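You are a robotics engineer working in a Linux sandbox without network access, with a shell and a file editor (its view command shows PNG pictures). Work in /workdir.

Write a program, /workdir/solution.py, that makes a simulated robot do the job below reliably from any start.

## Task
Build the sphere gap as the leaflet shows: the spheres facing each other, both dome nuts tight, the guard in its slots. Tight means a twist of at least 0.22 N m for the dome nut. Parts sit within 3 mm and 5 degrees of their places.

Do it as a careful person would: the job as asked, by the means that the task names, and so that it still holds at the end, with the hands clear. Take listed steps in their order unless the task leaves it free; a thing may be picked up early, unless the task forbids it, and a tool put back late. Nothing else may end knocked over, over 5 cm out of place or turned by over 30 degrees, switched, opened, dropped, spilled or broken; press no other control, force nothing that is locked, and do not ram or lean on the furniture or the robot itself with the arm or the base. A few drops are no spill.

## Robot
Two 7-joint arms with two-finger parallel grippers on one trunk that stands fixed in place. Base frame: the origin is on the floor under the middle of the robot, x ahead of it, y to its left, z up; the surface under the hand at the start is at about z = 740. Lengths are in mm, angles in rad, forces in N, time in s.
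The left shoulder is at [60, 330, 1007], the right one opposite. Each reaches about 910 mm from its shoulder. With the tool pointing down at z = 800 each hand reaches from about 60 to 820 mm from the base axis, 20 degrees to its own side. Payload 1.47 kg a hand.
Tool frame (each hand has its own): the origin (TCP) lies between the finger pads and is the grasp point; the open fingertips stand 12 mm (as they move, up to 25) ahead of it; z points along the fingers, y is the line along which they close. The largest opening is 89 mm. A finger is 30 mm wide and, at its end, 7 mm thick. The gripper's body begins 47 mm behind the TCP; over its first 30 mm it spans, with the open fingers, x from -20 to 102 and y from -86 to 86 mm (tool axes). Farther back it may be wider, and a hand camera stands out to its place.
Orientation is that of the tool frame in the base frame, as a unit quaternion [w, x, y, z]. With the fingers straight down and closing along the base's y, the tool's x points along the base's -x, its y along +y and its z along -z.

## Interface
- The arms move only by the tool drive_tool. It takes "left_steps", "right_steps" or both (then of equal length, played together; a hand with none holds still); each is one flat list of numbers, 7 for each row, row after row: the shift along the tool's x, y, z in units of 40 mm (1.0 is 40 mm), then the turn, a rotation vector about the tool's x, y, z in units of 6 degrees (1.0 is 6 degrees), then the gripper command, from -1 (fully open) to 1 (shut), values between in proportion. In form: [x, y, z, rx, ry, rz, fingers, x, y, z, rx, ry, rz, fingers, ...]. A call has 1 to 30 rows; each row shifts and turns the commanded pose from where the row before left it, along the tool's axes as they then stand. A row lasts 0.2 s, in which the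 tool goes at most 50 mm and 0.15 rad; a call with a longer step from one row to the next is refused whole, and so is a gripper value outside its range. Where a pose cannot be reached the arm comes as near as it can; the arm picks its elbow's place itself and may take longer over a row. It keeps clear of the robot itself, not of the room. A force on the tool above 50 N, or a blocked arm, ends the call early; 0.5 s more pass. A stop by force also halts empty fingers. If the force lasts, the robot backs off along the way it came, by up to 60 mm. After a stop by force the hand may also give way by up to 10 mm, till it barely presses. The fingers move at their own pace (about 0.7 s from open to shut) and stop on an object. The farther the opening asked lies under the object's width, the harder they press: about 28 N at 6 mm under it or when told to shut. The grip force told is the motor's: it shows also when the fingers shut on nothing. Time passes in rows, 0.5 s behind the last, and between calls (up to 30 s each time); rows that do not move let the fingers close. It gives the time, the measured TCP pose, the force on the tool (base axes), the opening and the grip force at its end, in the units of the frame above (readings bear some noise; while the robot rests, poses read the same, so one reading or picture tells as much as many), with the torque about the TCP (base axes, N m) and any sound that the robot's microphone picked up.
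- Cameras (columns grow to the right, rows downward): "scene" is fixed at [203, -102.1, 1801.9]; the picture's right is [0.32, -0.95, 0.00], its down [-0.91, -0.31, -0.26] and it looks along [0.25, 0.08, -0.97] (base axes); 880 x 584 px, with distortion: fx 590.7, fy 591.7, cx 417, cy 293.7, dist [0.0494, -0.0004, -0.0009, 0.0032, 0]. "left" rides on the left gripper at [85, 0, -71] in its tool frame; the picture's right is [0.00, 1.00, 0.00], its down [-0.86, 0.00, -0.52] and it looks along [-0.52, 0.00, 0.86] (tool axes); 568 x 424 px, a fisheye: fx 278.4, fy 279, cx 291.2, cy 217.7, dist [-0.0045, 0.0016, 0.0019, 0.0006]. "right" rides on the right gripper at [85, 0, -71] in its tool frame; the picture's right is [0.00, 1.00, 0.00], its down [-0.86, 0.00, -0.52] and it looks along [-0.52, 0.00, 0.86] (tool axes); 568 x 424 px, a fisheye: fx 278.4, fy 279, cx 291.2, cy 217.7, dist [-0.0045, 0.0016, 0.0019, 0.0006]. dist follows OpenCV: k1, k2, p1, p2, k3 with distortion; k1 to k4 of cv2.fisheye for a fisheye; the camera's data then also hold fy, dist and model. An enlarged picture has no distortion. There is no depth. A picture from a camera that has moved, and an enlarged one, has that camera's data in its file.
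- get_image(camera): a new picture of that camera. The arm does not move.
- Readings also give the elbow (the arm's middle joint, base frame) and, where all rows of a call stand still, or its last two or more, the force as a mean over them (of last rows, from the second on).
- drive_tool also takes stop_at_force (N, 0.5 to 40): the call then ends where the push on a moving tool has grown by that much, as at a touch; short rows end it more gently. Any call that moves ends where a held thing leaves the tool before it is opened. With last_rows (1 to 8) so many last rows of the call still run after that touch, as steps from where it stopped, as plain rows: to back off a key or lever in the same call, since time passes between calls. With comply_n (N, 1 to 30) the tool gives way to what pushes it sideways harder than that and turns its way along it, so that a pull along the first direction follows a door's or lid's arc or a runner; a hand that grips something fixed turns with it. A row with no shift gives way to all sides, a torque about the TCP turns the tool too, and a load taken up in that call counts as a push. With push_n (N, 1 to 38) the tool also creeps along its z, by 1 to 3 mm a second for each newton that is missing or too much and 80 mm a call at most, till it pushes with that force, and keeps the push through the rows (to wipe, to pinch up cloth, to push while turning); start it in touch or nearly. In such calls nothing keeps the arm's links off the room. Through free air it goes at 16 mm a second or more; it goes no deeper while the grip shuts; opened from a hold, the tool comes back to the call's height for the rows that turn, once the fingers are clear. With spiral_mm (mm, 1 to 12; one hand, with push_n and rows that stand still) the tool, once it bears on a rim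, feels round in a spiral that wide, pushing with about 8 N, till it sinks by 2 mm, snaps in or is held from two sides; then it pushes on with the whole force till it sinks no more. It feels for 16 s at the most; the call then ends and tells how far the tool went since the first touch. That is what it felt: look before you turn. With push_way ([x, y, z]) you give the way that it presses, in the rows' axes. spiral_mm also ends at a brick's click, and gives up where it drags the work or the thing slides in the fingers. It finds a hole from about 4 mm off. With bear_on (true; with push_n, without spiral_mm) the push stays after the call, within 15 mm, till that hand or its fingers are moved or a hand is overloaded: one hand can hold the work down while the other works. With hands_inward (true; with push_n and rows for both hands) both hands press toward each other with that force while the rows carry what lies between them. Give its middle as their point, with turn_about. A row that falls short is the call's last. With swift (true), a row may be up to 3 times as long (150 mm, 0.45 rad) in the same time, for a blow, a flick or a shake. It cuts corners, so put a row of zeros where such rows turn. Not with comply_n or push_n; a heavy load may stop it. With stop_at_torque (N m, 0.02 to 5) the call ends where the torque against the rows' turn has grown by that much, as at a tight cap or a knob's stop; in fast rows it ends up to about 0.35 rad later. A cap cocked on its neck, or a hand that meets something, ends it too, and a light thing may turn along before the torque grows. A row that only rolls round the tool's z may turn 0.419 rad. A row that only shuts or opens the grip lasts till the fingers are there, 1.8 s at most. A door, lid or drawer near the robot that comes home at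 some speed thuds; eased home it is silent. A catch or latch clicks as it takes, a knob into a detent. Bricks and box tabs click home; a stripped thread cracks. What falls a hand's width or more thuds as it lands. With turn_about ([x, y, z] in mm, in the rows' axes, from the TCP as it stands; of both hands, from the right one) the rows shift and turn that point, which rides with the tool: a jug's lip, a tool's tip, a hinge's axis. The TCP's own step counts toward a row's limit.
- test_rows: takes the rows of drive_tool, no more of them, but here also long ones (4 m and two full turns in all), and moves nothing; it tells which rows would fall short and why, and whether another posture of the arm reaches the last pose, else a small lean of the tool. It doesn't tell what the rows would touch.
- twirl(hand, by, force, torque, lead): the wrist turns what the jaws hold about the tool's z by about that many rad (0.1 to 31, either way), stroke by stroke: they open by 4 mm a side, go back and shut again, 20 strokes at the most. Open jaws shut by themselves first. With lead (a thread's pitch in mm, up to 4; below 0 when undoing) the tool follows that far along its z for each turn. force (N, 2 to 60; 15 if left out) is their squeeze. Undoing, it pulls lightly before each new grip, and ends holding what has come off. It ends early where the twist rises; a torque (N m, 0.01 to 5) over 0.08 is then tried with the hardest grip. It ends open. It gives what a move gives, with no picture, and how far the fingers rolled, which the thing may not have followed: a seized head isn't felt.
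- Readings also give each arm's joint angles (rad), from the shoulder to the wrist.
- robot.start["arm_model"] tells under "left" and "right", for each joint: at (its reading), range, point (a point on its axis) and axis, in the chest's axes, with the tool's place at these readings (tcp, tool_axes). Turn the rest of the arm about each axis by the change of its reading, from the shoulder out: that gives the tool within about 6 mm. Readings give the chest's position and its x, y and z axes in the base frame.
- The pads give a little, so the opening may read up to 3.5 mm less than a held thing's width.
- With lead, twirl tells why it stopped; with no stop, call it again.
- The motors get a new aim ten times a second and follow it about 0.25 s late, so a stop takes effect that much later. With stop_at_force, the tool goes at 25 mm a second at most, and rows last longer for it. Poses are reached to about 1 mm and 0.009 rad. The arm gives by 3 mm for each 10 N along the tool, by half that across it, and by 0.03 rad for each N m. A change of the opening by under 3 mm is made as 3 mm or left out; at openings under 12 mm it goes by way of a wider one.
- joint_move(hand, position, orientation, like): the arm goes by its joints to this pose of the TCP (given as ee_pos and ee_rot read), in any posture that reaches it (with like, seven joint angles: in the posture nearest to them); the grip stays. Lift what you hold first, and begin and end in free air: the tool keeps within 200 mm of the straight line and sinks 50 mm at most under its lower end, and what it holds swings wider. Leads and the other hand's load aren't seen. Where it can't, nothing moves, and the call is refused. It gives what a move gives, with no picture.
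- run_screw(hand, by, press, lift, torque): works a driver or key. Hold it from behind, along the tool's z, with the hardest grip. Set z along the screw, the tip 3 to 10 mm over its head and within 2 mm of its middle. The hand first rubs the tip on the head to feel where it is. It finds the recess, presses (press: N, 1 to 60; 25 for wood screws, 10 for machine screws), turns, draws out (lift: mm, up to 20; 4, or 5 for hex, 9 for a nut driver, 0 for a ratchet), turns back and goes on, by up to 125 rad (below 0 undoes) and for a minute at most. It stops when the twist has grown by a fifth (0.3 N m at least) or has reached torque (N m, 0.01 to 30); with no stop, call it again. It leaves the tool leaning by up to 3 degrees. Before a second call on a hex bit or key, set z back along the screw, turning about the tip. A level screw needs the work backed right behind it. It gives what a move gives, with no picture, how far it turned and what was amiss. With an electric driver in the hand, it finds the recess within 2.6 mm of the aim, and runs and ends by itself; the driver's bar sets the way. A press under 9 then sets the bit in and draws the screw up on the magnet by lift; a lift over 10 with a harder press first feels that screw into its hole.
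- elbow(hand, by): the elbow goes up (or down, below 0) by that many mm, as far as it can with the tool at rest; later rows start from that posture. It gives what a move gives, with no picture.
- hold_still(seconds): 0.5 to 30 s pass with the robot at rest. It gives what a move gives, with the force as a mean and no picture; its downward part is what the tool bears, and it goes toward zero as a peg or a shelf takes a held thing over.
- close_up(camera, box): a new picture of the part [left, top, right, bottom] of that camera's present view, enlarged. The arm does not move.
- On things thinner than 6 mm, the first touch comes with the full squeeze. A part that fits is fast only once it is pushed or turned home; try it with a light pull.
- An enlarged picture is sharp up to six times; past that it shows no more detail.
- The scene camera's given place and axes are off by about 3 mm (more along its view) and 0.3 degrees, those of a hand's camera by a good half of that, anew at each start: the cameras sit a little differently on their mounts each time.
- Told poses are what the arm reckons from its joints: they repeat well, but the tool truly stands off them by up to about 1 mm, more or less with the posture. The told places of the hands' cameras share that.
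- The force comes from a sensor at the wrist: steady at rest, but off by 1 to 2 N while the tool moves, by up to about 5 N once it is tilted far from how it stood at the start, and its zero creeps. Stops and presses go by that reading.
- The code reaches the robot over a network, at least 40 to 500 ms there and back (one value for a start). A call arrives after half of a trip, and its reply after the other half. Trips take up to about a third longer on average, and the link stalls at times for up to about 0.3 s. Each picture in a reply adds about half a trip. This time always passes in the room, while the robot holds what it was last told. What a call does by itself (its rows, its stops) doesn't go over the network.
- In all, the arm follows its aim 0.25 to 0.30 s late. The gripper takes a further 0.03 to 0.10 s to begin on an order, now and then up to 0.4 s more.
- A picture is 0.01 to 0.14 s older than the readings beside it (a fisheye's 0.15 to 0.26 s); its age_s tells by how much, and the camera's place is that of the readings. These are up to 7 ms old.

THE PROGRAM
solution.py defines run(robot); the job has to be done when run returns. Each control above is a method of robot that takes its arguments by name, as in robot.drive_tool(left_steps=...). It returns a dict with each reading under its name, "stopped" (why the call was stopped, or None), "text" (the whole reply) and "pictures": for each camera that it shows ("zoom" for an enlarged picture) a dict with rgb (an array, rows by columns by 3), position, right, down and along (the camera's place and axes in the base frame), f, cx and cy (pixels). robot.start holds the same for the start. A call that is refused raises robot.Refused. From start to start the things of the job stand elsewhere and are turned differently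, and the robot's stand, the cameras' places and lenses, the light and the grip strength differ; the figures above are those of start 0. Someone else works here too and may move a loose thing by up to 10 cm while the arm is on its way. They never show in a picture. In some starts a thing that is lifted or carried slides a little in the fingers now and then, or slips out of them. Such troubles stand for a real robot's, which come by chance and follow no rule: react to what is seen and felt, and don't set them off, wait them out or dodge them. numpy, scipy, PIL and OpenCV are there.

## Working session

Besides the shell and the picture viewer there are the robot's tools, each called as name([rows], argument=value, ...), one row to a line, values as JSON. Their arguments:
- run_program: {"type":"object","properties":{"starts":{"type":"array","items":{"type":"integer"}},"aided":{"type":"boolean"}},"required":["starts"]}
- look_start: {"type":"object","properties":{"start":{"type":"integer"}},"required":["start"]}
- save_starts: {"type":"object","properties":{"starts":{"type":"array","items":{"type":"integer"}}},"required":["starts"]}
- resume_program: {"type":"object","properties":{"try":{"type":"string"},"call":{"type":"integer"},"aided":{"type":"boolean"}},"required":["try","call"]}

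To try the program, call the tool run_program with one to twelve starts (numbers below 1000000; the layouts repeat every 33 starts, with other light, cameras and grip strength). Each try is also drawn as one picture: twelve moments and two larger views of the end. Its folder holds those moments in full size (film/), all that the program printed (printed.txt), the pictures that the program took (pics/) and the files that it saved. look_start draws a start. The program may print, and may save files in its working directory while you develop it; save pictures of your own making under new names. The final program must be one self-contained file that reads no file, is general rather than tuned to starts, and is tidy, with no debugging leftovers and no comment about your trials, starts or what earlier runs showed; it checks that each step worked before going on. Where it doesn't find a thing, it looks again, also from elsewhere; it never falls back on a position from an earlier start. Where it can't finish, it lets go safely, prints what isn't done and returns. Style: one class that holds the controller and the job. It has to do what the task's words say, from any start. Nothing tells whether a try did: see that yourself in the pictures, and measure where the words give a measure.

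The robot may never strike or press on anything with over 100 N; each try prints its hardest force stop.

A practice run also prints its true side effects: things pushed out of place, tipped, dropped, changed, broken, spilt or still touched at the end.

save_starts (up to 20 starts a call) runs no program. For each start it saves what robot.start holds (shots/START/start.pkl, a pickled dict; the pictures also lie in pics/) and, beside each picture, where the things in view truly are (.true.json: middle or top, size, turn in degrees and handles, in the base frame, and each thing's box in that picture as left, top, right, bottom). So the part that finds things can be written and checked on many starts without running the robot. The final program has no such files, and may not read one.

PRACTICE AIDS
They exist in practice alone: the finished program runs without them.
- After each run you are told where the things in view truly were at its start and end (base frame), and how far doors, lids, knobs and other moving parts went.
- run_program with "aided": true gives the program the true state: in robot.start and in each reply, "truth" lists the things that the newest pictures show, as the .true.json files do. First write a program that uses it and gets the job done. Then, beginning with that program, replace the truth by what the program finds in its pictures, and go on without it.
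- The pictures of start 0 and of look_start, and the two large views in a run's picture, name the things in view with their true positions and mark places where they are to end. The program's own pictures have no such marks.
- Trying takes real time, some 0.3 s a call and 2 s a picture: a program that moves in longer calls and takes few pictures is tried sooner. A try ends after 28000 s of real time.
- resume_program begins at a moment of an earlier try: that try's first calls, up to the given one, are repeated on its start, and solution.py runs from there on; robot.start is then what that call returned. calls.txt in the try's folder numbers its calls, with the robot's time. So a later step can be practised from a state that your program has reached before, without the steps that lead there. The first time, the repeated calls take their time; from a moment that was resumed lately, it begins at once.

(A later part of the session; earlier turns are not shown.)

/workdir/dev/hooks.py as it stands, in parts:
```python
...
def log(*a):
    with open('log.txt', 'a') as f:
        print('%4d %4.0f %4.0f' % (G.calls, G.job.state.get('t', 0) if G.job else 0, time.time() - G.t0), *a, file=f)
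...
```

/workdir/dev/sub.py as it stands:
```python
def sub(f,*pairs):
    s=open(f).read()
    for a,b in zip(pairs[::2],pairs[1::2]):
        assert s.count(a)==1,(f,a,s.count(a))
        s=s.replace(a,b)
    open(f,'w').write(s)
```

```bash
cd /workdir; grep -n -E "survey|PLAN|seated|TROUBLE|NOTE" runs/022_start100/log.txt | sed -n 20,70p | cut -c1-900; cat dev/ov.py
```

```text
72: 320  708 1031 PLAN seat left electrode[378.9  -1.3 755. ] t85 y-100 -> [539.4  13.5 867.7] cost 2.4 care 1.0 w24 open 44 depth 6 tilt 5/1 yaw -100/-90
79: 348  744 1077  seated electrode#[539.8   8.1 867.5] t90 y-89 ov042 d[-0.5 -0.8 -0.3] r[ 0.1 -0.   0.3] met 0.66 n2 ERR[-1.2 -0.9  0.5] true t18 y-89
81: 352  748 1090 PLAN seat right nut[ 636.4 -326.6  751.9] t0 y130 -> [ 539.2 -136.4  876.5] cost 1.2 care 1.0 w33 open 53 depth 7 tilt 0/0 yaw -105/-111
85: 364  774 1114 NOTE drop nut[ 550.8 -160.3  910.6] t0 y125
86: 393  819 1192 survey base[539.1 -61.4 756.6] t0 y90 ; post#[ 539.3 -136.5  818.5] t0 y-90 ERR[-0.7 -1.5  0.5] tr; post#[539.5  13.4 818.7] t0 y-90 ERR[-0.5 -0.6  0.7] tr; electrode#[539.8   8.1 867.5] t90 y-89 ERR[-1.2 -0.9  0.5] true; electrode#[ 539.1 -131.8  867.4] t90 y90 ERR[-0.9 -0.8  0.4] true; leaflet[740.3 -63.5 872.9] t29 y-85 ; holder[505.9 163.9 760. ] t0 y-91 ERR[-0.1 -0.1  0. ] tru; guard[ 395.2 -205.4  779.8] t90 y-117 ERR[ 1.2 -0.4 -0.2] tru; nut[ 645.1 -220.2  755.8] t0 y135 ERR[ 3.1 -3.2 -0.2] true; nut[ 418.  -156.6  751.9] t0 y0 ERR[ 0.  -0.6 -0.1] tru
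87: 393  819 1207 PLAN seat right nut[ 645.1 -220.2  755.8] t0 y135 -> [ 539.2 -136.4  876.5] cost 2.9 care 1.0 w33 open 53 depth 4 tilt 15/15 yaw -180/175
109: 526  977 1406 TROUBLE in insert the nut does not go into its seat ov052 d[-1.6  1.3  0.6] r[0. 0. 0.] met 0.53 n2
110: 553 1013 1479 survey base[539.1 -61.4 756.6] t0 y90 ; post#[ 539.3 -136.5  818.5] t0 y-90 ERR[-0.7 -1.5  0.5] tr; post#[539.5  13.4 818.7] t0 y-90 ERR[-0.5 -0.6  0.7] tr; electrode#[539.8   8.1 867.5] t90 y-89 ERR[-1.2 -0.9  0.5] true; electrode#[ 539.1 -131.8  867.4] t90 y90 ERR[-0.9 -1.8  0.4] true; leaflet[740.3 -63.6 873.1] t29 y-85 ; holder[506.6 163.6 760. ] t0 y-92 ERR[ 0.6 -0.4  0. ] tru; guard[ 395.2 -205.4  780. ] t90 y-117 ERR[ 1.2 -0.4  0. ] tru; nut[ 418.2 -156.7  751.9] t0 y90 ERR[ 0.2 -0.7 -0.1] tru; nut[ 538.1 -126.4  881.5] t0 y155 ERR[ 2.1 -9.4 -5.5] true
111: 553 1013 1487 PLAN seat right nut[ 538.1 -126.4  881.5] t0 y155 -> [ 539.2 -136.4  876.5] cost 0.3 care 1.0 w33 open 53 depth 7 tilt 0/0 yaw 90/99
112: 556 1034 1494 TROUBLE in confirm the nut is not where it was ov054 d[0.3 0.6 0.4] r[ 0. -0. -0.] met 0.28 n1
113: 582 1069 1568 survey base[539.1 -61.4 756.6] t0 y90 ; post#[ 539.3 -136.5  818.5] t0 y-90 ERR[-0.7 -1.5  0.5] tr; post#[539.5  13.4 818.7] t0 y-90 ERR[-0.5 -0.6  0.7] tr; electrode#[539.8   8.1 867.5] t90 y-89 ERR[-1.2 -0.9  0.5] true; electrode#[ 539.1 -131.8  867.4] t90 y90 ERR[-0.9 -1.8  0.4] true; leaflet[739.7 -63.2 869.9] t30 y-85 ; holder[504.7 164.  760. ] t0 y-92 ERR[-1.3  0.   0. ] tru; guard[ 392.1 -203.5  779.7] t90 y-117 ERR[-1.9  1.5 -0.3] tru; nut[ 415.2 -155.5  751.9] t0 y-5 ERR[-2.8  0.5 -0.1] tru; nut[575.4 -93.4 747.1] t94 y-2 ERR[  39.4   23.6 -139.9] true
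114: 582 1069 1601 PLAN PARK right guard[ 392.1 -203.5  779.7] t90 y-117 -> [ 439.3 -281.5  740. ] cost 9.7 care 1.0 w68 open 88 depth 12 tilt 45/45 yaw -117/-100
122: 609 1142 1667 PLAN seat right nut[ 415.2 -155.5  751.9] t0 y-5 -> [ 539.2 -136.4  876.5] cost 1.1 care 1.0 w33 open 53 depth 7 tilt 0/0 yaw -75/-81
129: 637 1181 1721  seated nut#[ 539.7 -137.2  886.1] t0 y-11 ov064 d[ 0.5 -0.1 -0.4] r[-0.  0.  0.] met 0.63 n2 ERR[-0.3 -2.2 -1.9] true t0 y-92
154: 697 1298 1955 TROUBLE in next_plan no nut can be brought to its seat None d[0.  0.1 0. ] r[ 0.  0. -0.] met 0.62 n2
155: 719 1362 2003 survey base[539.1 -61.4 756.6] t0 y90 ; post#[ 539.3 -136.5  818.5] t0 y-90 ERR[-0.7 -1.5  0.5] tr; post#[539.5  13.4 818.7] t0 y-90 ERR[-0.5 -0.6  0.7] tr; electrode#[539.8   8.1 867.5] t90 y-89 ERR[-1.2 -0.9  0.5] true; electrode#[ 539.1 -131.8  867.4] t90 y90 ERR[-0.9 -0.8  0.4] true; nut#[ 538.4 -135.6  887.3] t0 y-11 ERR[-1.6 -0.6  3.3] tru; leaflet[755.6 -60.1 871.1] t30 y-82 ; holder[505.6 163.8 760. ] t0 y-91 ERR[-0.4 -0.2  0. ] tru; guard[ 437.9 -280.2  823.8] t0 y-100 ERR[-3.1  0.8 -0.2] tr; nut[ 611.9 -188.6  751.9] t0 y-70 ERR[-3.1  3.4 -2.1] true 
156: 719 1362 2016 PLAN seat right nut[ 611.9 -188.6  751.9] t0 y-70 -> [539.4  13.5 876.7] cost 1.3 care 1.0 w33 open 53 depth 7 tilt 0/0 yaw 135/102
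163: 747 1407 2061  seated nut[535.4  14.2 886.9] t0 y-103 ov070 d[-4.3  0.7 -0.1] r[-0.  0. -0.] met 0.32 n2 ERR[ -4.6 149.2   2.9] true t0 y-93
164: 770 1444 2117 survey base[539.1 -61.4 756.6] t0 y90 ; post#[ 539.3 -136.5  818.5] t0 y-90 ERR[-0.7 -1.5  0.5] tr; post#[539.5  13.4 818.7] t0 y-90 ERR[-0.5 -0.6  0.7] tr; electrode#[539.8   8.1 867.5] t90 y-89 ERR[-0.2  2.1 -1.5] true; electrode#[ 539.1 -131.8  867.4] t90 y90 ERR[-0.9 -0.8  0.4] true; nut#[ 538.4 -135.6  887.3] t0 y-11 ERR[-1.6 -0.6  3.3] tru; leaflet[760.9 -59.7 870.7] t30 y-83 ; holder[505.8 164.1 760. ] t0 y-92 ERR[-0.2  0.1  0. ] tru; guard[ 438.4 -281.2  823.8] t0 y-100 ERR[-2.6 -0.2 -0.2] tr; nut[662.5   2.8 751.9] t0 y160 ERR[ 0.5 -3.2 -2.1] true t
165: 770 1444 2133 TROUBLE in next_plan no nut can be brought to its seat None d[ 0.5 -0.  -4. ] r[-0.  0.  0.] met 0.52 n8
167: 783 1484 2165 TROUBLE in survey the hands were stopped: stopped in row 1 (left hand): the arm was blocked (arm near the robot's body); the commanded pose is now the measured one None d[ 0.5 -0.  -4. ] r[-0.  0.  0.] met 0.52 n8
168: 805 1517 2213 survey base[539.1 -61.4 756.6] t0 y90 ; post#[ 539.3 -136.5  818.5] t0 y-90 ERR[-0.7 -1.5  0.5] tr; post#[539.5  13.4 818.7] t0 y-90 ERR[-0.5 -0.6  0.7] tr; electrode#[539.8   8.1 867.5] t90 y-89 ERR[-0.2  2.1 -1.5] true; electrode#[ 539.1 -131.8  867.4] t90 y90 ERR[-0.9 -0.8  0.4] true; nut#[ 538.4 -135.6  887.3] t0 y-11 ERR[-1.6 -0.6  3.3] tru; leaflet[761.  -59.7 871.1] t30 y-83 ; holder[505.9 164.2 760. ] t0 y-92 ERR[-0.1  0.2  0. ] tru; guard[ 438.5 -280.7  823.8] t0 y-100 ERR[-2.5  0.3 -0.2] tr; nut[662.5   2.8 751.9] t0 y160 ERR[ 0.5 -3.2 -2.1] true t
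169: 805 1517 2228 TROUBLE in next_plan no nut can be brought to its seat None d[-0.4  0.2 -5.6] r[-0. -0.  0.] met 0.53 n8
170: 828 1576 2293 survey base[539.1 -61.4 756.6] t0 y90 ; post#[ 539.3 -136.5  818.5] t0 y-90 ERR[-0.7 -1.5  0.5] tr; post#[539.5  13.4 818.7] t0 y-90 ERR[-0.5 -0.6  0.7] tr; electrode#[539.8   8.1 867.5] t90 y-89 ERR[-0.2  2.1 -1.5] true; electrode#[ 539.1 -131.8  867.4] t90 y90 ERR[-0.9 -0.8  0.4] true; nut#[ 538.4 -135.6  887.3] t0 y-11 ERR[-1.6 -0.6  3.3] tru; leaflet[760.9 -60.2 871.1] t30 y-83 ; holder[505.7 163.6 760. ] t0 y-92 ERR[-0.3 -0.4  0. ] tru; guard[ 438.3 -280.7  823.8] t0 y-100 ERR[-2.7  0.3 -0.2] tr; nut[662.2   5.6 751.9] t0 y150 ERR[ 0.2 -0.4 -2.1] true t
171: 828 1576 2317 PLAN seat left nut[662.2   5.6 751.9] t0 y150 -> [539.4  13.5 876.7] cost 4.4 care 0.4 w33 open 44 depth 4 tilt 15/15 yaw -150/-138
173: 833 1604 2326 TROUBLE in pick the left hand was stopped: stopped in row 9 (left hand): the force on the tool changed by as much as was asked; the commanded pose now lies on the row's line, as far along as the tool got ov075 d[ 0.4 -0.3 -0.3] r[-0. -0.  0.] met 0.38 n1
174: 855 1636 2367 survey base[539.1 -61.4 756.6] t0 y90 ; post#[ 539.3 -136.5  818.5] t0 y-90 ERR[-0.7 -1.5  0.5] tr; post#[539.5  13.4 818.7] t0 y-90 ERR[-0.5 -0.6  0.7] tr; electrode#[539.8   8.1 867.5] t90 y-89 ERR[-0.2  2.1 -1.5] true; electrode#[ 539.1 -131.8  867.4] t90 y90 ERR[-0.9 -0.8  0.4] true; nut#[ 538.4 -135.6  887.3] t0 y-11 ERR[-1.6 -0.6  3.3] tru; leaflet[767.  -59.  871.3] t30 y-83 ; holder[505.8 163.4 760. ] t0 y-92 ERR[-0.2 -0.6  0. ] tru; guard[ 438.3 -281.   823.8] t0 y-100 ERR[-2.7  0.  -0.2] tr; nut[661.8   2.8 761.1] t0 y160 ERR[-1.2 -3.2  7.1] true t
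175: 855 1636 2378 PLAN seat left nut[661.8   2.8 761.1] t0 y160 -> [539.4  13.5 876.7] cost 3.2 care 1.0 w33 open 53 depth 7 tilt 15/15 yaw 165/117
176: 858 1654 2383 TROUBLE in confirm the nut is not where it was ov077 d[ 0.1  0.3 -0. ] r[-0.  0. -0.] met 0.25 n1
178: 870 1672 2397 TROUBLE in survey the hands were stopped: stopped in row 7 (left hand): the arm was blocked (arm near the robot's body); the commanded pose is now the measured one ov078 d[ 0.1  0.3 -0. ] r[-0.  0. -0.] met 0.25 n1
179: 892 1705 2439 survey base[539.1 -61.4 756.6] t0 y90 ; post#[ 539.3 -136.5  818.5] t0 y-90 ERR[-0.7 -1.5  0.5] tr; post#[539.5  13.4 818.7] t0 y-90 ERR[-0.5 -0.6  0.7] tr; electrode#[539.8   8.1 867.5] t90 y-89 ERR[-0.2  2.1 -1.5] true; electrode#[ 539.1 -131.8  867.4] t90 y90 ERR[-0.9 -0.8  0.4] true; nut#[ 538.4 -135.6  887.3] t0 y-11 ERR[-1.6 -0.6  3.3] tru; leaflet[767.4 -59.  871.5] t30 y-83 ; holder[506.  163.6 760. ] t0 y-92 ERR[ 0.  -0.4  0. ] tru; guard[ 438.3 -280.8  823.8] t0 y-100 ERR[-2.7  0.2 -0.2] tr; nut[661.8   3.  760.2] t0 y160 ERR[-1.2 -3.   6.2] true t
180: 892 1705 2449 PLAN seat left nut[661.8   3.  760.2] t0 y160 -> [539.4  13.5 876.7] cost 3.3 care 1.0 w33 open 53 depth 7 tilt 15/15 yaw 165/117
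184: 899 1729 2464 PLAN seat left nut[662.6   4.9 751.9] t0 y160 -> [539.4  13.5 876.7] cost 11.6 care 1.0 w33 open 40 depth 4 tilt 15/15 yaw -150/-123
187: 910 1747 2477 TROUBLE in pick the fingers did not close on the nut ov083 d[ 0.2 -0.4  0.3] r[ 0.  0. -0.] met 0.41 n1
188: 930 1779 2517 survey base[539.1 -61.4 756.6] t0 y90 ; post#[ 539.3 -136.5  818.5] t0 y-90 ERR[-0.7 -1.5  0.5] tr; post#[539.5  13.4 818.7] t0 y-90 ERR[-0.5 -0.6  0.7] tr; electrode#[539.8   8.1 867.5] t90 y-89 ERR[-0.2  2.1 -1.5] true; electrode#[ 539.1 -131.8  867.4] t90 y90 ERR[-0.9 -0.8  0.4] true; nut#[ 538.4 -135.6  887.3] t0 y-11 ERR[-1.6 -0.6  3.3] tru; leaflet[768.5 -58.6 870.9] t30 y-84 ; holder[505.9 164.1 760. ] t0 y-91 ERR[-0.1  0.1  0. ] tru; guard[ 438.4 -280.8  823.8] t0 y-100 ERR[-2.6  0.2 -0.2] tr; nut[662.6   3.4 758.9] t0 y160 ERR[-0.4 -2.6  4.9] true t
189: 930 1779 2527 PLAN seat left nut[662.6   3.4 758.9] t0 y160 -> [539.4  13.5 876.7] cost 3.7 care 1.0 w33 open 53 depth 7 tilt 15/15 yaw 165/117
193: 937 1802 2543 PLAN seat left nut[662.7   5.1 751.9] t0 y161 -> [539.4  13.5 876.7] cost 14.0 care 1.0 w33 open 40 depth 4 tilt 15/15 yaw -150/-123
196: 948 1821 2557 TROUBLE in pick the fingers did not close on the nut ov088 d[ 0.1 -0.7  0.2] r[ 0.  0. -0.] met 0.36 n1
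import sys,glob,cv2,numpy as np
run=sorted(glob.glob('/workdir/runs/*'+sys.argv[1]+'*'))[-1]; ims=[cv2.imread(glob.glob(f'{run}/ov{int(n):03d}_*')[0]) for n in sys.argv[2].split(',')]
W=int(sys.argv[3]) if len(sys.argv)>3 else 1700
rows=[[]]
for n,i in zip(sys.argv[2].split(','),ims):
    cv2.putText(i,n,(4,20),0,0.7,(0,255,255),2)
    if sum(j.shape[1] for j in rows[-1])+i.shape[1]>W and rows[-1]: rows.append([])
    rows[-1].append(i)
W=max(sum(j.shape[1] for j in r) for r in rows); out=[]
for r in rows:
    S=np.zeros((max(j.shape[0] for j in r),W,3),np.uint8); x=0
    for j in r: S[:j.shape[0],x:x+j.shape[1]]=j; x+=j.shape[1]
    out.append(S)
cv2.imwrite('/workdir/pics/a.png',np.vstack(out))
```

```bash
cd /workdir; python3 dev/ov.py 022_start100 47,48,49,50,67,68,69,70,75,83; ls runs/022_start100 | head -120 | tr '\n' ' '
```

```text
calls.txt film film.png log.txt ov001_survey.jpg ov002_confirm.jpg ov003_confirm.jpg ov004_survey.jpg ov005_confirm.jpg ov006_confirm.jpg ov007_load.jpg ov008_load.jpg ov009_seated.jpg ov010_confirm.jpg ov011_confirm.jpg ov012_survey.jpg ov013_confirm.jpg ov014_confirm.jpg ov015_load.jpg ov016_confirm.jpg ov017_confirm.jpg ov018_confirm.jpg ov019_load.jpg ov020_confirm.jpg ov021_confirm.jpg ov022_confirm.jpg ov023_load.jpg ov024_load.jpg ov025_seated.jpg ov026_confirm.jpg ov027_confirm.jpg ov028_survey.jpg ov029_confirm.jpg ov030_confirm.jpg ov031_load.jpg ov032_load.jpg ov033_seated.jpg ov034_confirm.jpg ov035_confirm.jpg ov036_load.jpg ov037_confirm.jpg ov038_confirm.jpg ov039_confirm.jpg ov040_load.jpg ov041_load.jpg ov042_seated.jpg ov043_confirm.jpg ov044_confirm.jpg ov045_survey.jpg ov046_confirm.jpg ov047_confirm.jpg ov048_load.jpg ov049_load.jpg ov050_load.jpg ov051_load.jpg ov052_trouble.jpg ov053_survey.jpg ov054_trouble.jpg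 ov055_survey.jpg ov056_confirm.jpg ov057_confirm.jpg ov058_load.jpg ov059_confirm.jpg ov060_confirm.jpg ov061_confirm.jpg ov062_load.jpg ov063_load.jpg ov064_seated.jpg ov065_survey.jpg ov066_confirm.jpg ov067_confirm.jpg ov068_load.jpg ov069_load.jpg ov070_seated.jpg ov071_survey.jpg ov072_survey.jpg ov073_survey.jpg ov074_confirm.jpg ov075_trouble.jpg ov076_survey.jpg ov077_trouble.jpg ov078_trouble.jpg ov079_survey.jpg ov080_confirm.jpg ov081_confirm.jpg ov082_confirm.jpg ov083_trouble.jpg ov084_survey.jpg ov085_confirm.jpg ov086_confirm.jpg ov087_confirm.jpg ov088_trouble.jpg pics printed.txt solution.py 
```

View /workdir/pics/a.png

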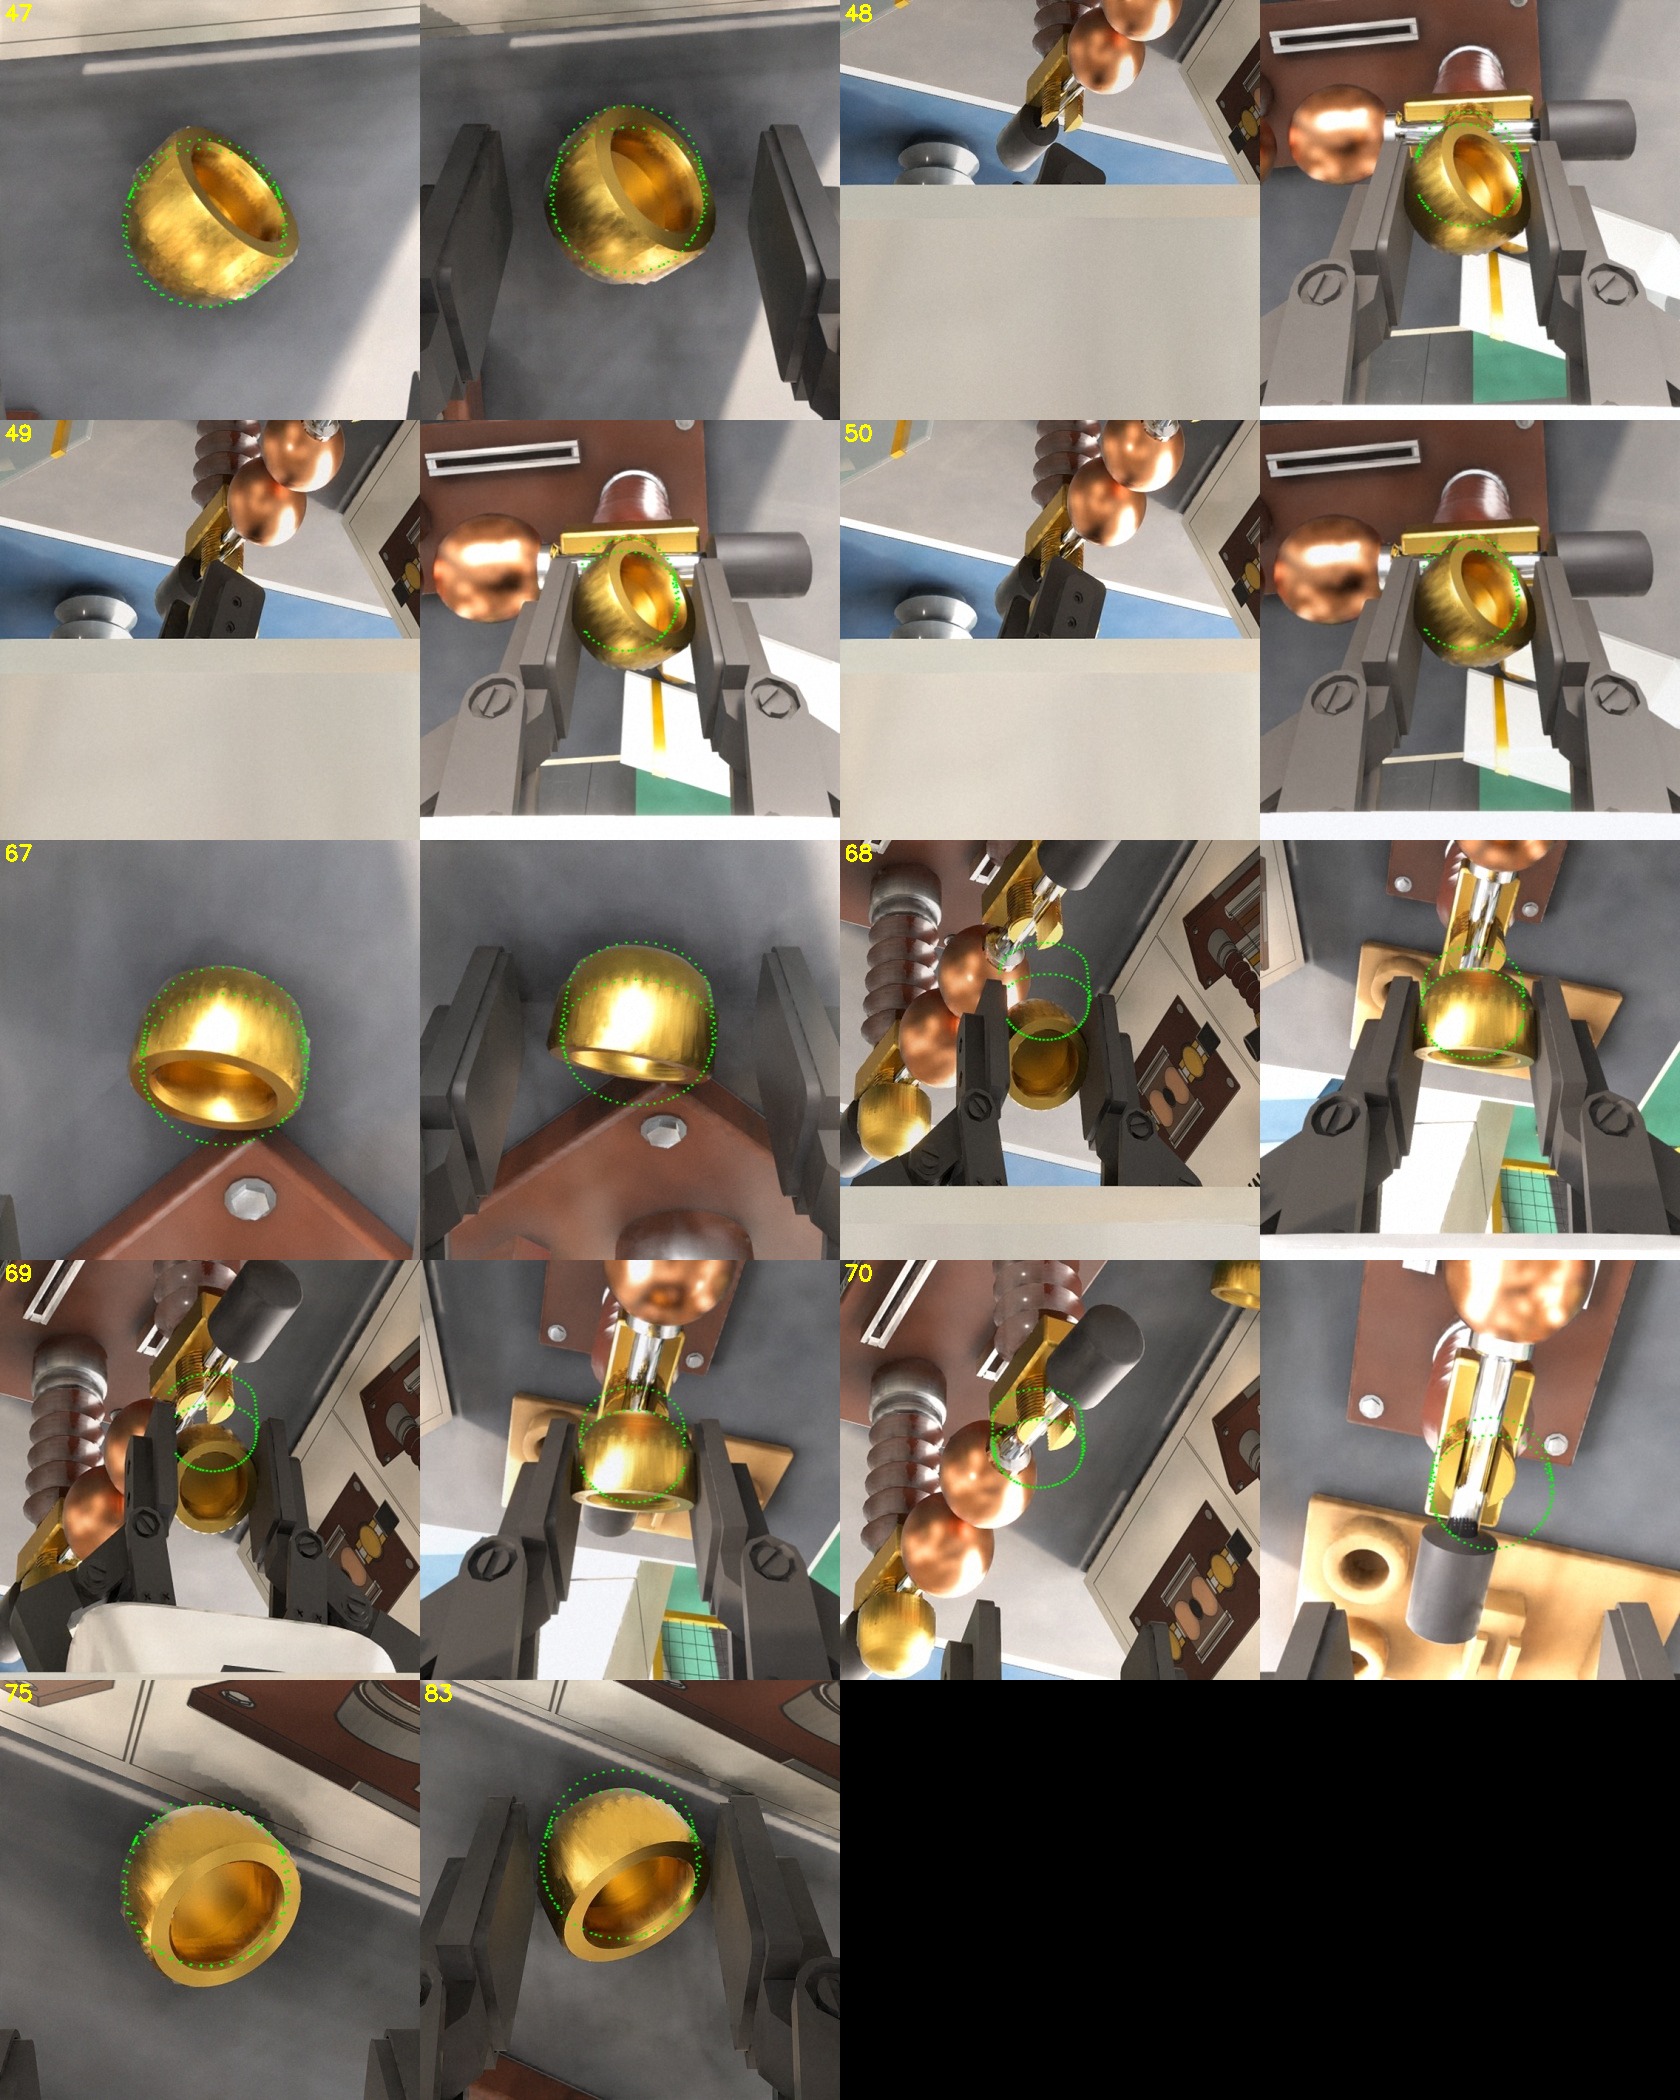

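```bash
cd /workdir; grep -n -E "confirm|sight" runs/022_start100/log.txt | sed -n 28,60p | cut -c1-220; ls runs/022_start100/pics | grep png | sed -n 170,260p | tr '\n' ' '; sed -n 392,404p runs/022_start100/calls.txt | cut -c1-200; cat dev/t18.py
```

```text
66: 299  685  997  confirm 2.6 ov035 d[0.  0.5 1.3] r[ 0.9 -0.5 -0.1] met 0.63 n2 fresh 0.60 ERR[ 1.  -0.5  0.1] true t1 y-107
68: 307  693 1007  sight 2.8 ov036 d[ 0.4 -1.7  9. ] r[-0.9  0.1  0.1] met 0.69 n2 w 10.0 ERR[ 0.7 -2.3 -1.4] true t17 y-100 inhand true [ 4.6 -0.3 19.5] est [ 2.6  0.9 21.1]
70: 316  703 1020  confirm 1.7 ov037 d[-0.1  0.6 -1. ] r[-0.5 -0.1 -0.1] met 0.62 n3 fresh 0.56 ERR[ 0.9 -1.3 -2. ] true t18 y-100
73: 323  717 1037  confirm 0.4 ov038 d[ 0.1 -0.2  0.2] r[-0.1 -0.3  0. ] met 0.62 n3 fresh 0.53 ERR[ 1.  -1.6 -1.9] true t18 y-100
74: 326  721 1041  confirm 1.2 ov039 d[0.1 0.4 0.8] r[ 0.2 -0.3  0.2] met 0.57 n3 fresh 0.55 ERR[ 1.  -1.2 -1.1] true t18 y-100
76: 334  729 1055  sight 3.1 ov040 d[-0.3 -4.5 -1.3] r[-5.6 -0.   0.4] met 0.44 n2 w 23.7 ERR[-1.  -0.5  0.1] true t18 y-90 inhand true [-48.   -0.2  17.4] est [-48.5  -1.1  17.3]
77: 340  734 1062  sight 1.2 ov041 d[-0.8 -0.6 -2.2] r[-2.7 -0.  -0.6] met 0.37 n2 w 23.7 ERR[-1.  -0.3  1.2] true t17 y-90 inhand true [-48.8   0.2  18.7] est [-49.1  -0.8  17.6]
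82: 355  760 1097  confirm 1.0 ov043 d[-0.6  0.6 -0.1] r[-0.  -0.   0.4] met 0.61 n9 fresh 0.52 ERR[ 0.7 -1.  -0.1] true t0 y76
83: 358  764 1102  confirm 0.4 ov044 d[-0.3 -0.2  0. ] r[ 0.  -0.   0.1] met 0.63 n2 fresh 0.55 ERR[ 0.4 -1.1 -0.1] true t0 y76
88: 396  844 1215  confirm 4.4 ov046 d[-1.6  0.8 -1.1] r[0.  0.  0.4] met 0.47 n9 fresh 0.30 ERR[ 1.4 -2.4 -4.1] true t107 y38
89: 399  848 1221  confirm 2.8 ov047 d[-2.7  0.2 -0. ] r[0.  0.  0.1] met 0.41 n2 fresh 0.33 ERR[-1.3 -2.2 -4.1] true t107 y38
91: 407  857 1236  sight 2.2 ov048 d[-0.4  0.5  0.1] r[0.  0.1 0. ] met 0.50 n2 w 35.1 ERR[-2.  -2.2 -2.4] true t108 y32 inhand true [ 3.1 -3.7 14.7] est [ 0.8 -1.3 16.6]
92: 413  862 1244  sight 1.5 ov049 d[-2.3  1.4  0.1] r[0.  0.1 0. ] met 0.51 n2 w 35.1 ERR[-2.  -1.2 -1.1] true t107 y32 inhand true [ 3.6 -2.9 14.6] est [ 1.5 -1.5 15.2]
94: 423  871 1259  sight 0.9 ov050 d[-1.6  1.4  1.2] r[0. 0. 0.] met 0.48 n2 w 35.1 ERR[-1.9 -1.3 -0.2] true t107 y31 inhand true [ 3.3 -2.8 14.5] est [ 1.6 -1.4 14.3]
100: 465  913 1318  sight 0.1 ov051 d[-1.6  1.3  0.6] r[0. 0. 0.] met 0.53 n2 w 35.1 ERR[-1.9 -1.5 -0.4] true t108 y31 inhand true [ 3.3 -3.  14.4] est [ 1.5 -1.3 14.4]
112: 556 1034 1494 TROUBLE in confirm the nut is not where it was ov054 d[0.3 0.6 0.4] r[ 0. -0. -0.] met 0.28 n1
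115: 585 1109 1610  confirm 2.0 ov056 d[-0.  -1.2  1.4] r[ 0.  -0.1  0. ] met 0.48 n3 fresh 0.57 ERR[-1.9  0.3  1.1] true t90 y63
116: 588 1113 1615  confirm 2.4 ov057 d[ 0.5  0.8 -1.9] r[-0.1  0.   0.3] met 0.53 n3 fresh 0.63 ERR[-1.4  1.1 -0.8] true t90 y63
118: 596 1124 1634  sight 2.3 ov058 d[0.3 1.6 2.6] r[ 1.  -1.2  0.3] met 0.38 n2 w 68.5 ERR[-1.1 -1.1 -1.3] true t0 y81 inhand true [37.4  0.3 40.7] est [37.4 -0.6 42.5]
120: 605 1134 1650  confirm 1.1 ov059 d[-0.3 -0.9 -0.1] r[-0.   0.3 -0.3] met 0.52 n3 fresh 0.54 ERR[-2.3 -1.3 -0.2] true t0 y80
123: 612 1154 1675  confirm 0.5 ov060 d[ 0.4 -0.2 -0. ] r[-0.  -0.   0.3] met 0.51 n9 fresh 0.47 ERR[-2.4  0.4 -0.1] true t0 y-86
124: 615 1158 1680  confirm 0.4 ov061 d[ 0.3 -0.2 -0. ] r[-0.  -0.   0.1] met 0.59 n2 fresh 0.52 ERR[-2.1  0.1 -0.1] true t0 y-86
126: 623 1167 1696  sight 3.5 ov062 d[ 0.9 -1.   1.1] r[-0.1 -0.  -0. ] met 0.44 n2 w 33.3 ERR[ 0.  -2.6 -0.4] true t0 y-92 inhand true [-0.5  1.1 15.2] est [-3.1  0.7 15.6]
127: 629 1172 1705  sight 1.1 ov063 d[-0.1 -3.2  0.4] r[-0. -0. -0.] met 0.44 n2 w 33.3 ERR[-0.8 -2.3 -1.3] true t0 y-92 inhand true [-0.8  1.2 15.2] est [-3.   0.  16.5]
157: 722 1379 2022  confirm 1.1 ov066 d[-0.7 -0.9  0. ] r[0.  0.  0.1] met 0.51 n9 fresh 0.33 ERR[-3.8  2.6 -2.1] true t146 y136
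158: 725 1383 2027  confirm 4.1 ov067 d[-3.7  1.9  0. ] r[-0. -0. -0.] met 0.41 n2 fresh 0.31 ERR[-7.5  4.4 -2.1] true t146 y136
160: 733 1393 2041  sight 5.0 ov068 d[ 0.5  1.5 -1.4] r[0.1 0.  0. ] met 0.39 n2 w 34.4 ERR[-1.6  3.4 -4.9] true t147 y100 inhand true [ 7.6 -1.1 13.3] est [ 3.9 -0.2 18.2]
161: 739 1398 2048  sight 1.3 ov069 d[0.2 3.8 3. ] r[0.2 0.  0. ] met 0.45 n2 w 34.4 ERR[-1.3  3.6 -5.7] true t146 y100 inhand true [ 7.7 -1.  13.7] est [ 3.9 -0.4 19.4]
172: 831 1600 2323  confirm 1.4 ov074 d[ 0.9 -1.  -0. ] r[-0. -0.  0.] met 0.55 n9 fresh 0.38 ERR[ 1.1 -1.5 -2.1] true t146 y-135
176: 858 1654 2383 TROUBLE in confirm the nut is not where it was ov077 d[ 0.1  0.3 -0. ] r[-0.  0. -0.] met 0.25 n1
181: 895 1723 2454  confirm 8.6 ov080 d[ 0.8  1.8 -7.8] r[-0.  0. -0.] met 0.50 n9 fresh 0.38 ERR[-0.4 -1.1 -2.1] true t146 y-135
185: 902 1738 2469  confirm 0.5 ov081 d[ 0.4 -0.2 -0. ] r[-0.  0. -0.] met 0.56 n2 fresh 0.36 ERR[ 0.  -1.4 -2.1] true t146 y-135
186: 905 1742 2472  confirm 0.3 ov082 d[-0.  -0.3 -0. ] r[ 0.   0.  -0.2] met 0.46 n3 fresh 0.41 ERR[ 0.  -1.7 -2.1] true t146 y-135
644_right.png 647_left.png 648_right.png 650_left.png 651_right.png 653_left.png 654_right.png 656_zoom.png 657_zoom.png 658_zoom.png 659_zoom.png 666_zoom.png 669_zoom.png 676_zoom.png 677_zoom.png 684_zoom.png 685_zoom.png 686_zoom.png 689_left.png 690_right.png 695_zoom.png 698_zoom.png 705_zoom.png 706_zoom.png 711_zoom.png 712_zoom.png 719_zoom.png 720_zoom.png 723_left.png 724_right.png 727_zoom.png 729_zoom.png 781_left.png 782_right.png 798_left.png 799_right.png 803_left.png 804_right.png 806_left.png 807_right.png 809_left.png 810_right.png 815_zoom.png 818_zoom.png 825_zoom.png 826_zoom.png 831_zoom.png 832_zoom.png 839_zoom.png 840_zoom.png 852_left.png 853_right.png 856_left.png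 857_right.png 859_left.png 860_right.png 862_left.png 863_right.png 874_left.png 875_right.png 887_left.png 889_right.png 892_left.png 893_right.png 895_left.png 896_right.png 898_left.png 899_right.png 911_left.png 912_right.png 915_left.png 916_right.png 918_left.png 919_right.png 921_left.png 922_right.png 928_zoom.png 940_left.png 941_right.png 944_left.png 945_right.png 947_left.png 948_right.png 950_left.png 951_right.png 956_zoom.png 966_left.png 967_right.png 979_left.png 980_right.png 983_left.png 392 775.8 s drive_tool
393 777.3 s drive_tool
394 778.6 s drive_tool
395 780.5 s drive_tool
396 781.4 s drive_tool
397 782.3 s drive_tool
398 783.2 s drive_tool
399 788.8 s drive_tool
400 789.7 s drive_tool
401 790.6 s drive_tool
402 791.5 s drive_tool
403 792.5 s drive_tool
404 799.2 s drive_tool
exec(open('t10.py').read().split('for s in SS:')[0].replace("SS=ALL[int(args[0][1])::2] if args[0][0]=='p' else [int(a) for a in args]",''))
what,seed0,n=args[0],int(args[1]),int(args[2])
def build_until(g,kind):
    for k,c in STEPS.items():
        for i in range(c):
            if k==kind and i==c-1-(g.first and c>1): return
            p=[t for t in g.things if t.kind==k and not t.fixed][0]; p.frame=open_seats(k,g.base,g.things)[0].frame; p.fixed=p.tight=True
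RESTS={'post':[(85,0),(85,90),(88,40)],'guard':[(90,90),(90,0)],'nut':[(90,0),(100,0),(180,0)],'electrode':[(86,0)]}
for seed in range(seed0,seed0+n):
    R=np.random.default_rng(seed); s=ALL[R.integers(33)]; g=Fake(pickle.load(open(f'cache/found{s}.pkl','rb'))); g.first=R.random()<.5; build_until(g,what)
    p=[t for t in g.things if t.kind==what and not t.fixed][0]; t,r=RESTS[what][R.integers(len(RESTS[what]))]; home=middle_of(p)
    sc=scenery(g.others(p)+[thing('next bench',g.base.frame,True)])
    while True:
        F=spin('z',R.uniform(0,360))@spin('y',t)@spin('z',r); F=pose(-carry(F,p.shape.middle[None])[0])@F
        F=pose((*(home[:2]+R.normal(size=2)*70),TABLE-carry(F,p.shape.skin)[:,2].min()))@F
        rel=carry(F,p.shape.middle[None])[0]-g.base.frame[:3,3]
        if gaps(p.shape.solids,F,sc)[:-1].min()>2 and -205<rel[0]<200 and abs(rel[1])<330: break
    p.frame=F; out=f'{seed} L{s} {what}{t}/{r} rel{rel[:2].round()} '; t0=time.time()
    for i in range(6):
        if g.still_to_do()!=what: break
        q=g.np(what)
        if q is None: out+='NO PLAN'; pickle.dump([(t.kind,t.frame,t.fixed) for t in g.things],open(f'cache/fail_{what}{seed}.pkl','wb')); break
        t1=tilt_of(-(q.part.frame@q.grip.tool)[:3,2]); t2=tilt_of(-(q.option.frame@q.grip.tool)[:3,2])
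        out+=('' if q.seating else '*')+f'{q.part.kind[0]}{q.hand[0].upper()}{q.cost:.0f}'+(f'({t1:.0f}/{t2:.0f})' if max(t1,t2)>13 else '')+f'w{q.grip.width:.0f}'+('!' if g.care<1 else '')+' '
        q.part.frame=q.option.frame if q.part.kind!='nut' or q.seating or tilt_of(q.option.frame[:3,2])>50 else pose((*q.option.frame[:2,3],740)); q.part.fixed=q.seating; q.part.tight=True
    print(out,'%.0fs'%(time.time()-t0),flush=True)
```

```bash
cd /workdir/dev; cat > t22.py <<'E'
# data set of close-ups of loose nuts
from lib import *
D=[]
for run in sorted(glob.glob('/workdir/runs/01[9]_*')+glob.glob('/workdir/runs/02*_*')):
    if not os.path.exists(run+'/log.txt'): continue
    calls=[l.split() for l in open(run+'/calls.txt') if l[0].isdigit()]
    tt={int(c[0]):float(c[1]) for c in calls}
    pics=sorted(glob.glob(run+'/pics/*.json'),key=lambda f:int(os.path.basename(f).split('_')[0]))
    num=lambda f:int(os.path.basename(f).split('_')[0])
    cur=None
    for l in open(run+'/log.txt'):
        w=l.split()
        if len(w)<5: continue
        if w[3]=='survey': wides=[f for f in pics if ('left' in f[-10:] or 'right' in f[-11:]) and num(f) and tt.get(num(f),1e9)<=float(w[1])+0.6][-8:]
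        if w[3]=='PLAN':
            m=re.search(r'(left|right) nut\[(.*?)\]',l); cur=m and (m[1],[float(x) for x in m[2].split()])
        if cur and (w[3]=='confirm' or w[3:6]==['TROUBLE','in','confirm']):
            z=[f for f in pics if 'zoom' in f and tt.get(num(f),1e9)<=float(w[1])+0.6][-1]
            m=re.search(r'true t(\d+) y(\S+)',l)
            D.append(dict(run=run,zoom=z,wides=wides,hand=cur[0],mid=cur[1],true=m and (int(m[1]),int(m[2])),line=w[0])); cur=None
pickle.dump(D,open('cache/nuts.pkl','wb'))
for d in D: print(d['run'][-12:],d['zoom'][-14:],d['mid'],d['true'],d['line'],[f.split('/')[-1][:-5] for f in d['wides'][::7]])
E
timeout 300 python3 t22.py
```

```text
019_start102 /151_zoom.json [388.3, -211.0, 751.9] (0, 37) 156 ['006_right', '023_left']
019_start102 /216_zoom.json [450.7, -287.2, 751.9] (0, 109) 250 ['006_right', '023_left']
019_start102 /216_zoom.json [370.6, -240.1, 751.9] (0, 110) 276 ['006_right', '023_left']
019_start104 /170_zoom.json [525.0, -125.9, 751.9] (0, 150) 172 ['006_right', '023_left']
019_start104 /234_zoom.json [409.9, -181.3, 751.9] (0, 4) 256 ['006_right', '023_left']
019_start112 /145_zoom.json [534.0, -162.9, 751.9] (0, 22) 147 ['005_left', '020_right']
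019_start112 /211_zoom.json [386.7, -129.7, 751.9] (0, 165) 231 ['005_left', '020_right']
019_start126 /144_zoom.json [393.3, -109.4, 751.9] (0, -86) 147 ['005_left', '020_right']
019_start126 /211_zoom.json [627.3, -252.3, 751.9] (0, -142) 228 ['005_left', '020_right']
020_start108 /215_zoom.json [451.2, -140.1, 751.9] (0, -160) 217 ['077_left', '088_right']
020_start108 /280_zoom.json [449.2, -209.7, 751.9] (0, 56) 308 ['077_left', '088_right']
020_start108 /280_zoom.json [464.7, -238.3, 751.9] (0, -38) 339 ['200_left', '210_right']
020_start108 /347_zoom.json [459.0, -221.7, 751.9] (0, -39) 364 ['200_left', '210_right']
020_start108 /395_zoom.json [460.6, -231.3, 751.9] (0, -34) 395 ['361_left', '372_right']
020_start117 /147_zoom.json [391.9, -208.2, 751.9] (0, -59) 151 ['008_left', '021_right']
020_start117 /212_zoom.json [386.6, -319.7, 751.9] (0, -134) 247 ['008_left', '021_right']
020_start117 /212_zoom.json [365.7, -368.5, 751.9] (0, -136) 272 ['011_left', '027_right']
020_start123 /244_zoom.json [425.9, -219.0, 751.9] (0, -57) 248 ['009_left', '024_right']
020_start123 /314_zoom.json [501.3, -249.3, 751.9] (0, 119) 355 ['009_left', '024_right']
020_start130 /184_zoom.json [384.8, -49.9, 751.9] (0, -95) 185 ['009_left', '026_right']
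020_start130 /251_zoom.json [379.1, -279.4, 751.9] (0, 9) 281 ['009_left', '026_right']
020_start130 /251_zoom.json [343.7, -326.0, 751.9] (0, 11) 305 ['101_left', '112_right']
/020_start99 /226_zoom.json [466.3, -129.3, 751.9] (0, -88) 226 ['005_left', '019_right']
/020_start99 /295_zoom.json [366.6, -112.8, 751.9] (0, 49) 306 ['005_left', '019_right']
/020_start99 /295_zoom.json [380.4, 10.9, 751.9] (0, 49) 331 ['005_left', '019_right']
022_start100 /381_zoom.json [636.4, -326.6, 751.9] (0, 76) 355 ['155_left', '274_right']
022_start100 /424_zoom.json [645.1, -220.2, 755.8] (107, 38) 396 ['314_right', '418_left']
022_start100 /538_zoom.json [538.1, -126.4, 881.5] None 556 ['449_left', '460_right']
022_start100 /633_zoom.json [415.2, -155.5, 751.9] (0, -86) 612 ['449_left', '460_right']
022_start100 /729_zoom.json [611.9, -188.6, 751.9] (146, 136) 722 ['650_left', '724_right']
022_start100 /840_zoom.json [662.2, 5.6, 751.9] (146, -135) 831 ['852_left', '863_right']
022_start100 /840_zoom.json [661.8, 2.8, 761.1] None 858 ['874_left', '896_right']
022_start100 /928_zoom.json [661.8, 3.0, 760.2] (146, -135) 895 ['911_left', '922_right']
022_start100 /928_zoom.json [662.6, 4.9, 751.9] (146, -135) 902 ['911_left', '922_right']
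022_start100 /956_zoom.json [662.6, 3.4, 758.9] (146, -135) 933 ['944_left', '967_right']
022_start100 /956_zoom.json [662.7, 5.1, 751.9] (146, -135) 940 ['944_left', '967_right']
022_start101 /327_zoom.json [335.4, -150.5, 751.9] (0, -148) 317 ['150_left', '258_right']
022_start101 /363_zoom.json [335.9, -151.1, 751.9] (0, -152) 354 ['291_left', '331_right']
022_start101 /446_zoom.json [360.7, -340.0, 751.9] (0, -29) 445 ['291_left', '331_right']
022_start101 /446_zoom.json [330.0, -190.9, 751.9] None 471 ['291_left', '331_right']
022_start101 /512_zoom.json [302.7, -247.6, 751.9] (0, -32) 496 ['401_left', '503_right']
022_start101 /537_zoom.json [329.2, 29.0, 751.9] (0, -32) 521 ['401_left', '503_right']
022_start110 /021_zoom.json [565.1, 94.8, 751.9] (0, 85) 26 ['006_right', '023_left']
022_start110 /298_zoom.json [305.2, 30.0, 751.9] (0, -45) 289 ['170_left', '215_right']
022_start110 /370_zoom.json [386.5, -92.8, 751.9] (0, 103) 375 ['170_left', '215_right']
022_start110 /370_zoom.json [382.3, -91.7, 751.9] (0, 99) 413 ['293_left', '422_right']
022_start110 /434_zoom.json [390.8, -79.6, 751.9] (0, 102) 452 ['454_left', '466_right']
022_start110 /478_zoom.json [330.6, 139.4, 751.9] None 479 ['454_left', '466_right']
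022_start110 /524_zoom.json [330.9, 139.9, 751.9] (0, 101) 504 ['501_left', '511_right']
022_start111 /305_zoom.json [364.6, 176.3, 751.9] (0, 88) 295 ['148_left', '258_right']
022_start111 /344_zoom.json [345.0, 176.8, 751.9] (0, 84) 334 ['291_left', '335_right']
022_start111 /419_zoom.json [292.9, -140.7, 751.9] (0, -53) 433 ['291_left', '335_right']
```

```bash
cd /workdir/runs/022_start100; cat pics/424_zoom.json; echo; head -12 calls.txt; wc -l calls.txt; awk '{print $4}' calls.txt | sort | uniq -c; ls pics/*.png | wc -l; ls pics | grep png | head -30 | tr '\n' ' '
```

```text
{"position": [657.3, -244.2, 907.1], "right": [0.9676, -0.2525, -0.0003], "down": [-0.2159, -0.8279, 0.5176], "along": [-0.131, -0.5009, -0.8555], "f": 1212.3, "cx": 292.0, "cy": 340.9, "age_s": 0.227}
1 1.4 s drive_tool
2 1.6 s get_image
3 1.9 s get_image
4 4.0 s drive_tool
5 4.3 s get_image
6 4.6 s get_image
7 7.6 s drive_tool
8 7.8 s get_image
9 8.1 s get_image
10 8.4 s close_up
11 8.7 s close_up
12 11.7 s drive_tool
1002 calls.txt
    121 close_up
    691 drive_tool
    144 get_image
     46 test_rows
268
000_left.png 000_right.png 000_scene.png 002_left.png 003_right.png 005_left.png 006_right.png 009_left.png 010_right.png 011_zoom.png 012_zoom.png 014_left.png 015_right.png 018_left.png 019_right.png 020_zoom.png 021_zoom.png 023_left.png 024_right.png 032_zoom.png 036_zoom.png 062_left.png 063_right.png 066_left.png 067_right.png 069_left.png 070_right.png 073_left.png 074_right.png 081_zoom.png 
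```

```bash
cd /workdir/dev; python3 - <<'E'
from sub import sub
sub('t22.py',"""    num=lambda f:int(os.path.basename(f).split('_')[0])
""","""    num=lambda f:int(os.path.basename(f).split('_')[0])
    pics=[f for f in pics if num(f)]; pc=[c for c in calls if c[3] in('get_image','close_up')]
    if len(pics)!=len(pc): print('MISMATCH',run,len(pics),len(pc))
    tt={num(f):float(c[1]) for f,c in zip(pics,pc)}
""")
E
timeout 300 python3 t22.py | awk 'NR%3==0 || /MISM/'
```

```text
019_start102 /312_zoom.json [370.6, -240.1, 751.9] (0, 110) 276 ['009_left', '024_right']
019_start112 /176_zoom.json [534.0, -162.9, 751.9] (0, 22) 147 ['009_left', '026_right']
019_start126 /211_zoom.json [627.3, -252.3, 751.9] (0, -142) 228 ['009_left', '026_right']
020_start108 /376_zoom.json [464.7, -238.3, 751.9] (0, -38) 339 ['361_left', '372_right']
020_start117 /177_zoom.json [391.9, -208.2, 751.9] (0, -59) 151 ['011_left', '027_right']
020_start123 /281_zoom.json [425.9, -219.0, 751.9] (0, -57) 248 ['137_left', '148_right']
020_start130 /320_zoom.json [379.1, -279.4, 751.9] (0, 9) 281 ['101_left', '112_right']
/020_start99 /347_zoom.json [366.6, -112.8, 751.9] (0, 49) 306 ['009_left', '025_right']
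022_start100 /468_zoom.json [645.1, -220.2, 755.8] (107, 38) 396 ['449_left', '460_right']
022_start100 /815_zoom.json [611.9, -188.6, 751.9] (146, 136) 722 ['798_left', '810_right']
022_start100 /995_zoom.json [661.8, 3.0, 760.2] (146, -135) 895 ['979_left', '990_right']
022_start100 1044_zoom.json [662.7, 5.1, 751.9] (146, -135) 940 ['1019_left', '1031_right']
022_start101 /509_zoom.json [360.7, -340.0, 751.9] (0, -29) 445 ['395_left', '405_right']
022_start101 /595_zoom.json [329.2, 29.0, 751.9] (0, -32) 521 ['549_left', '559_right']
022_start110 /431_zoom.json [386.5, -92.8, 751.9] (0, 103) 375 ['246_left', '257_right']
022_start110 /549_zoom.json [330.6, 139.4, 751.9] None 479 ['501_left', '511_right']
022_start111 /383_zoom.json [345.0, 176.8, 751.9] (0, 84) 334 ['366_left', '376_right']
```

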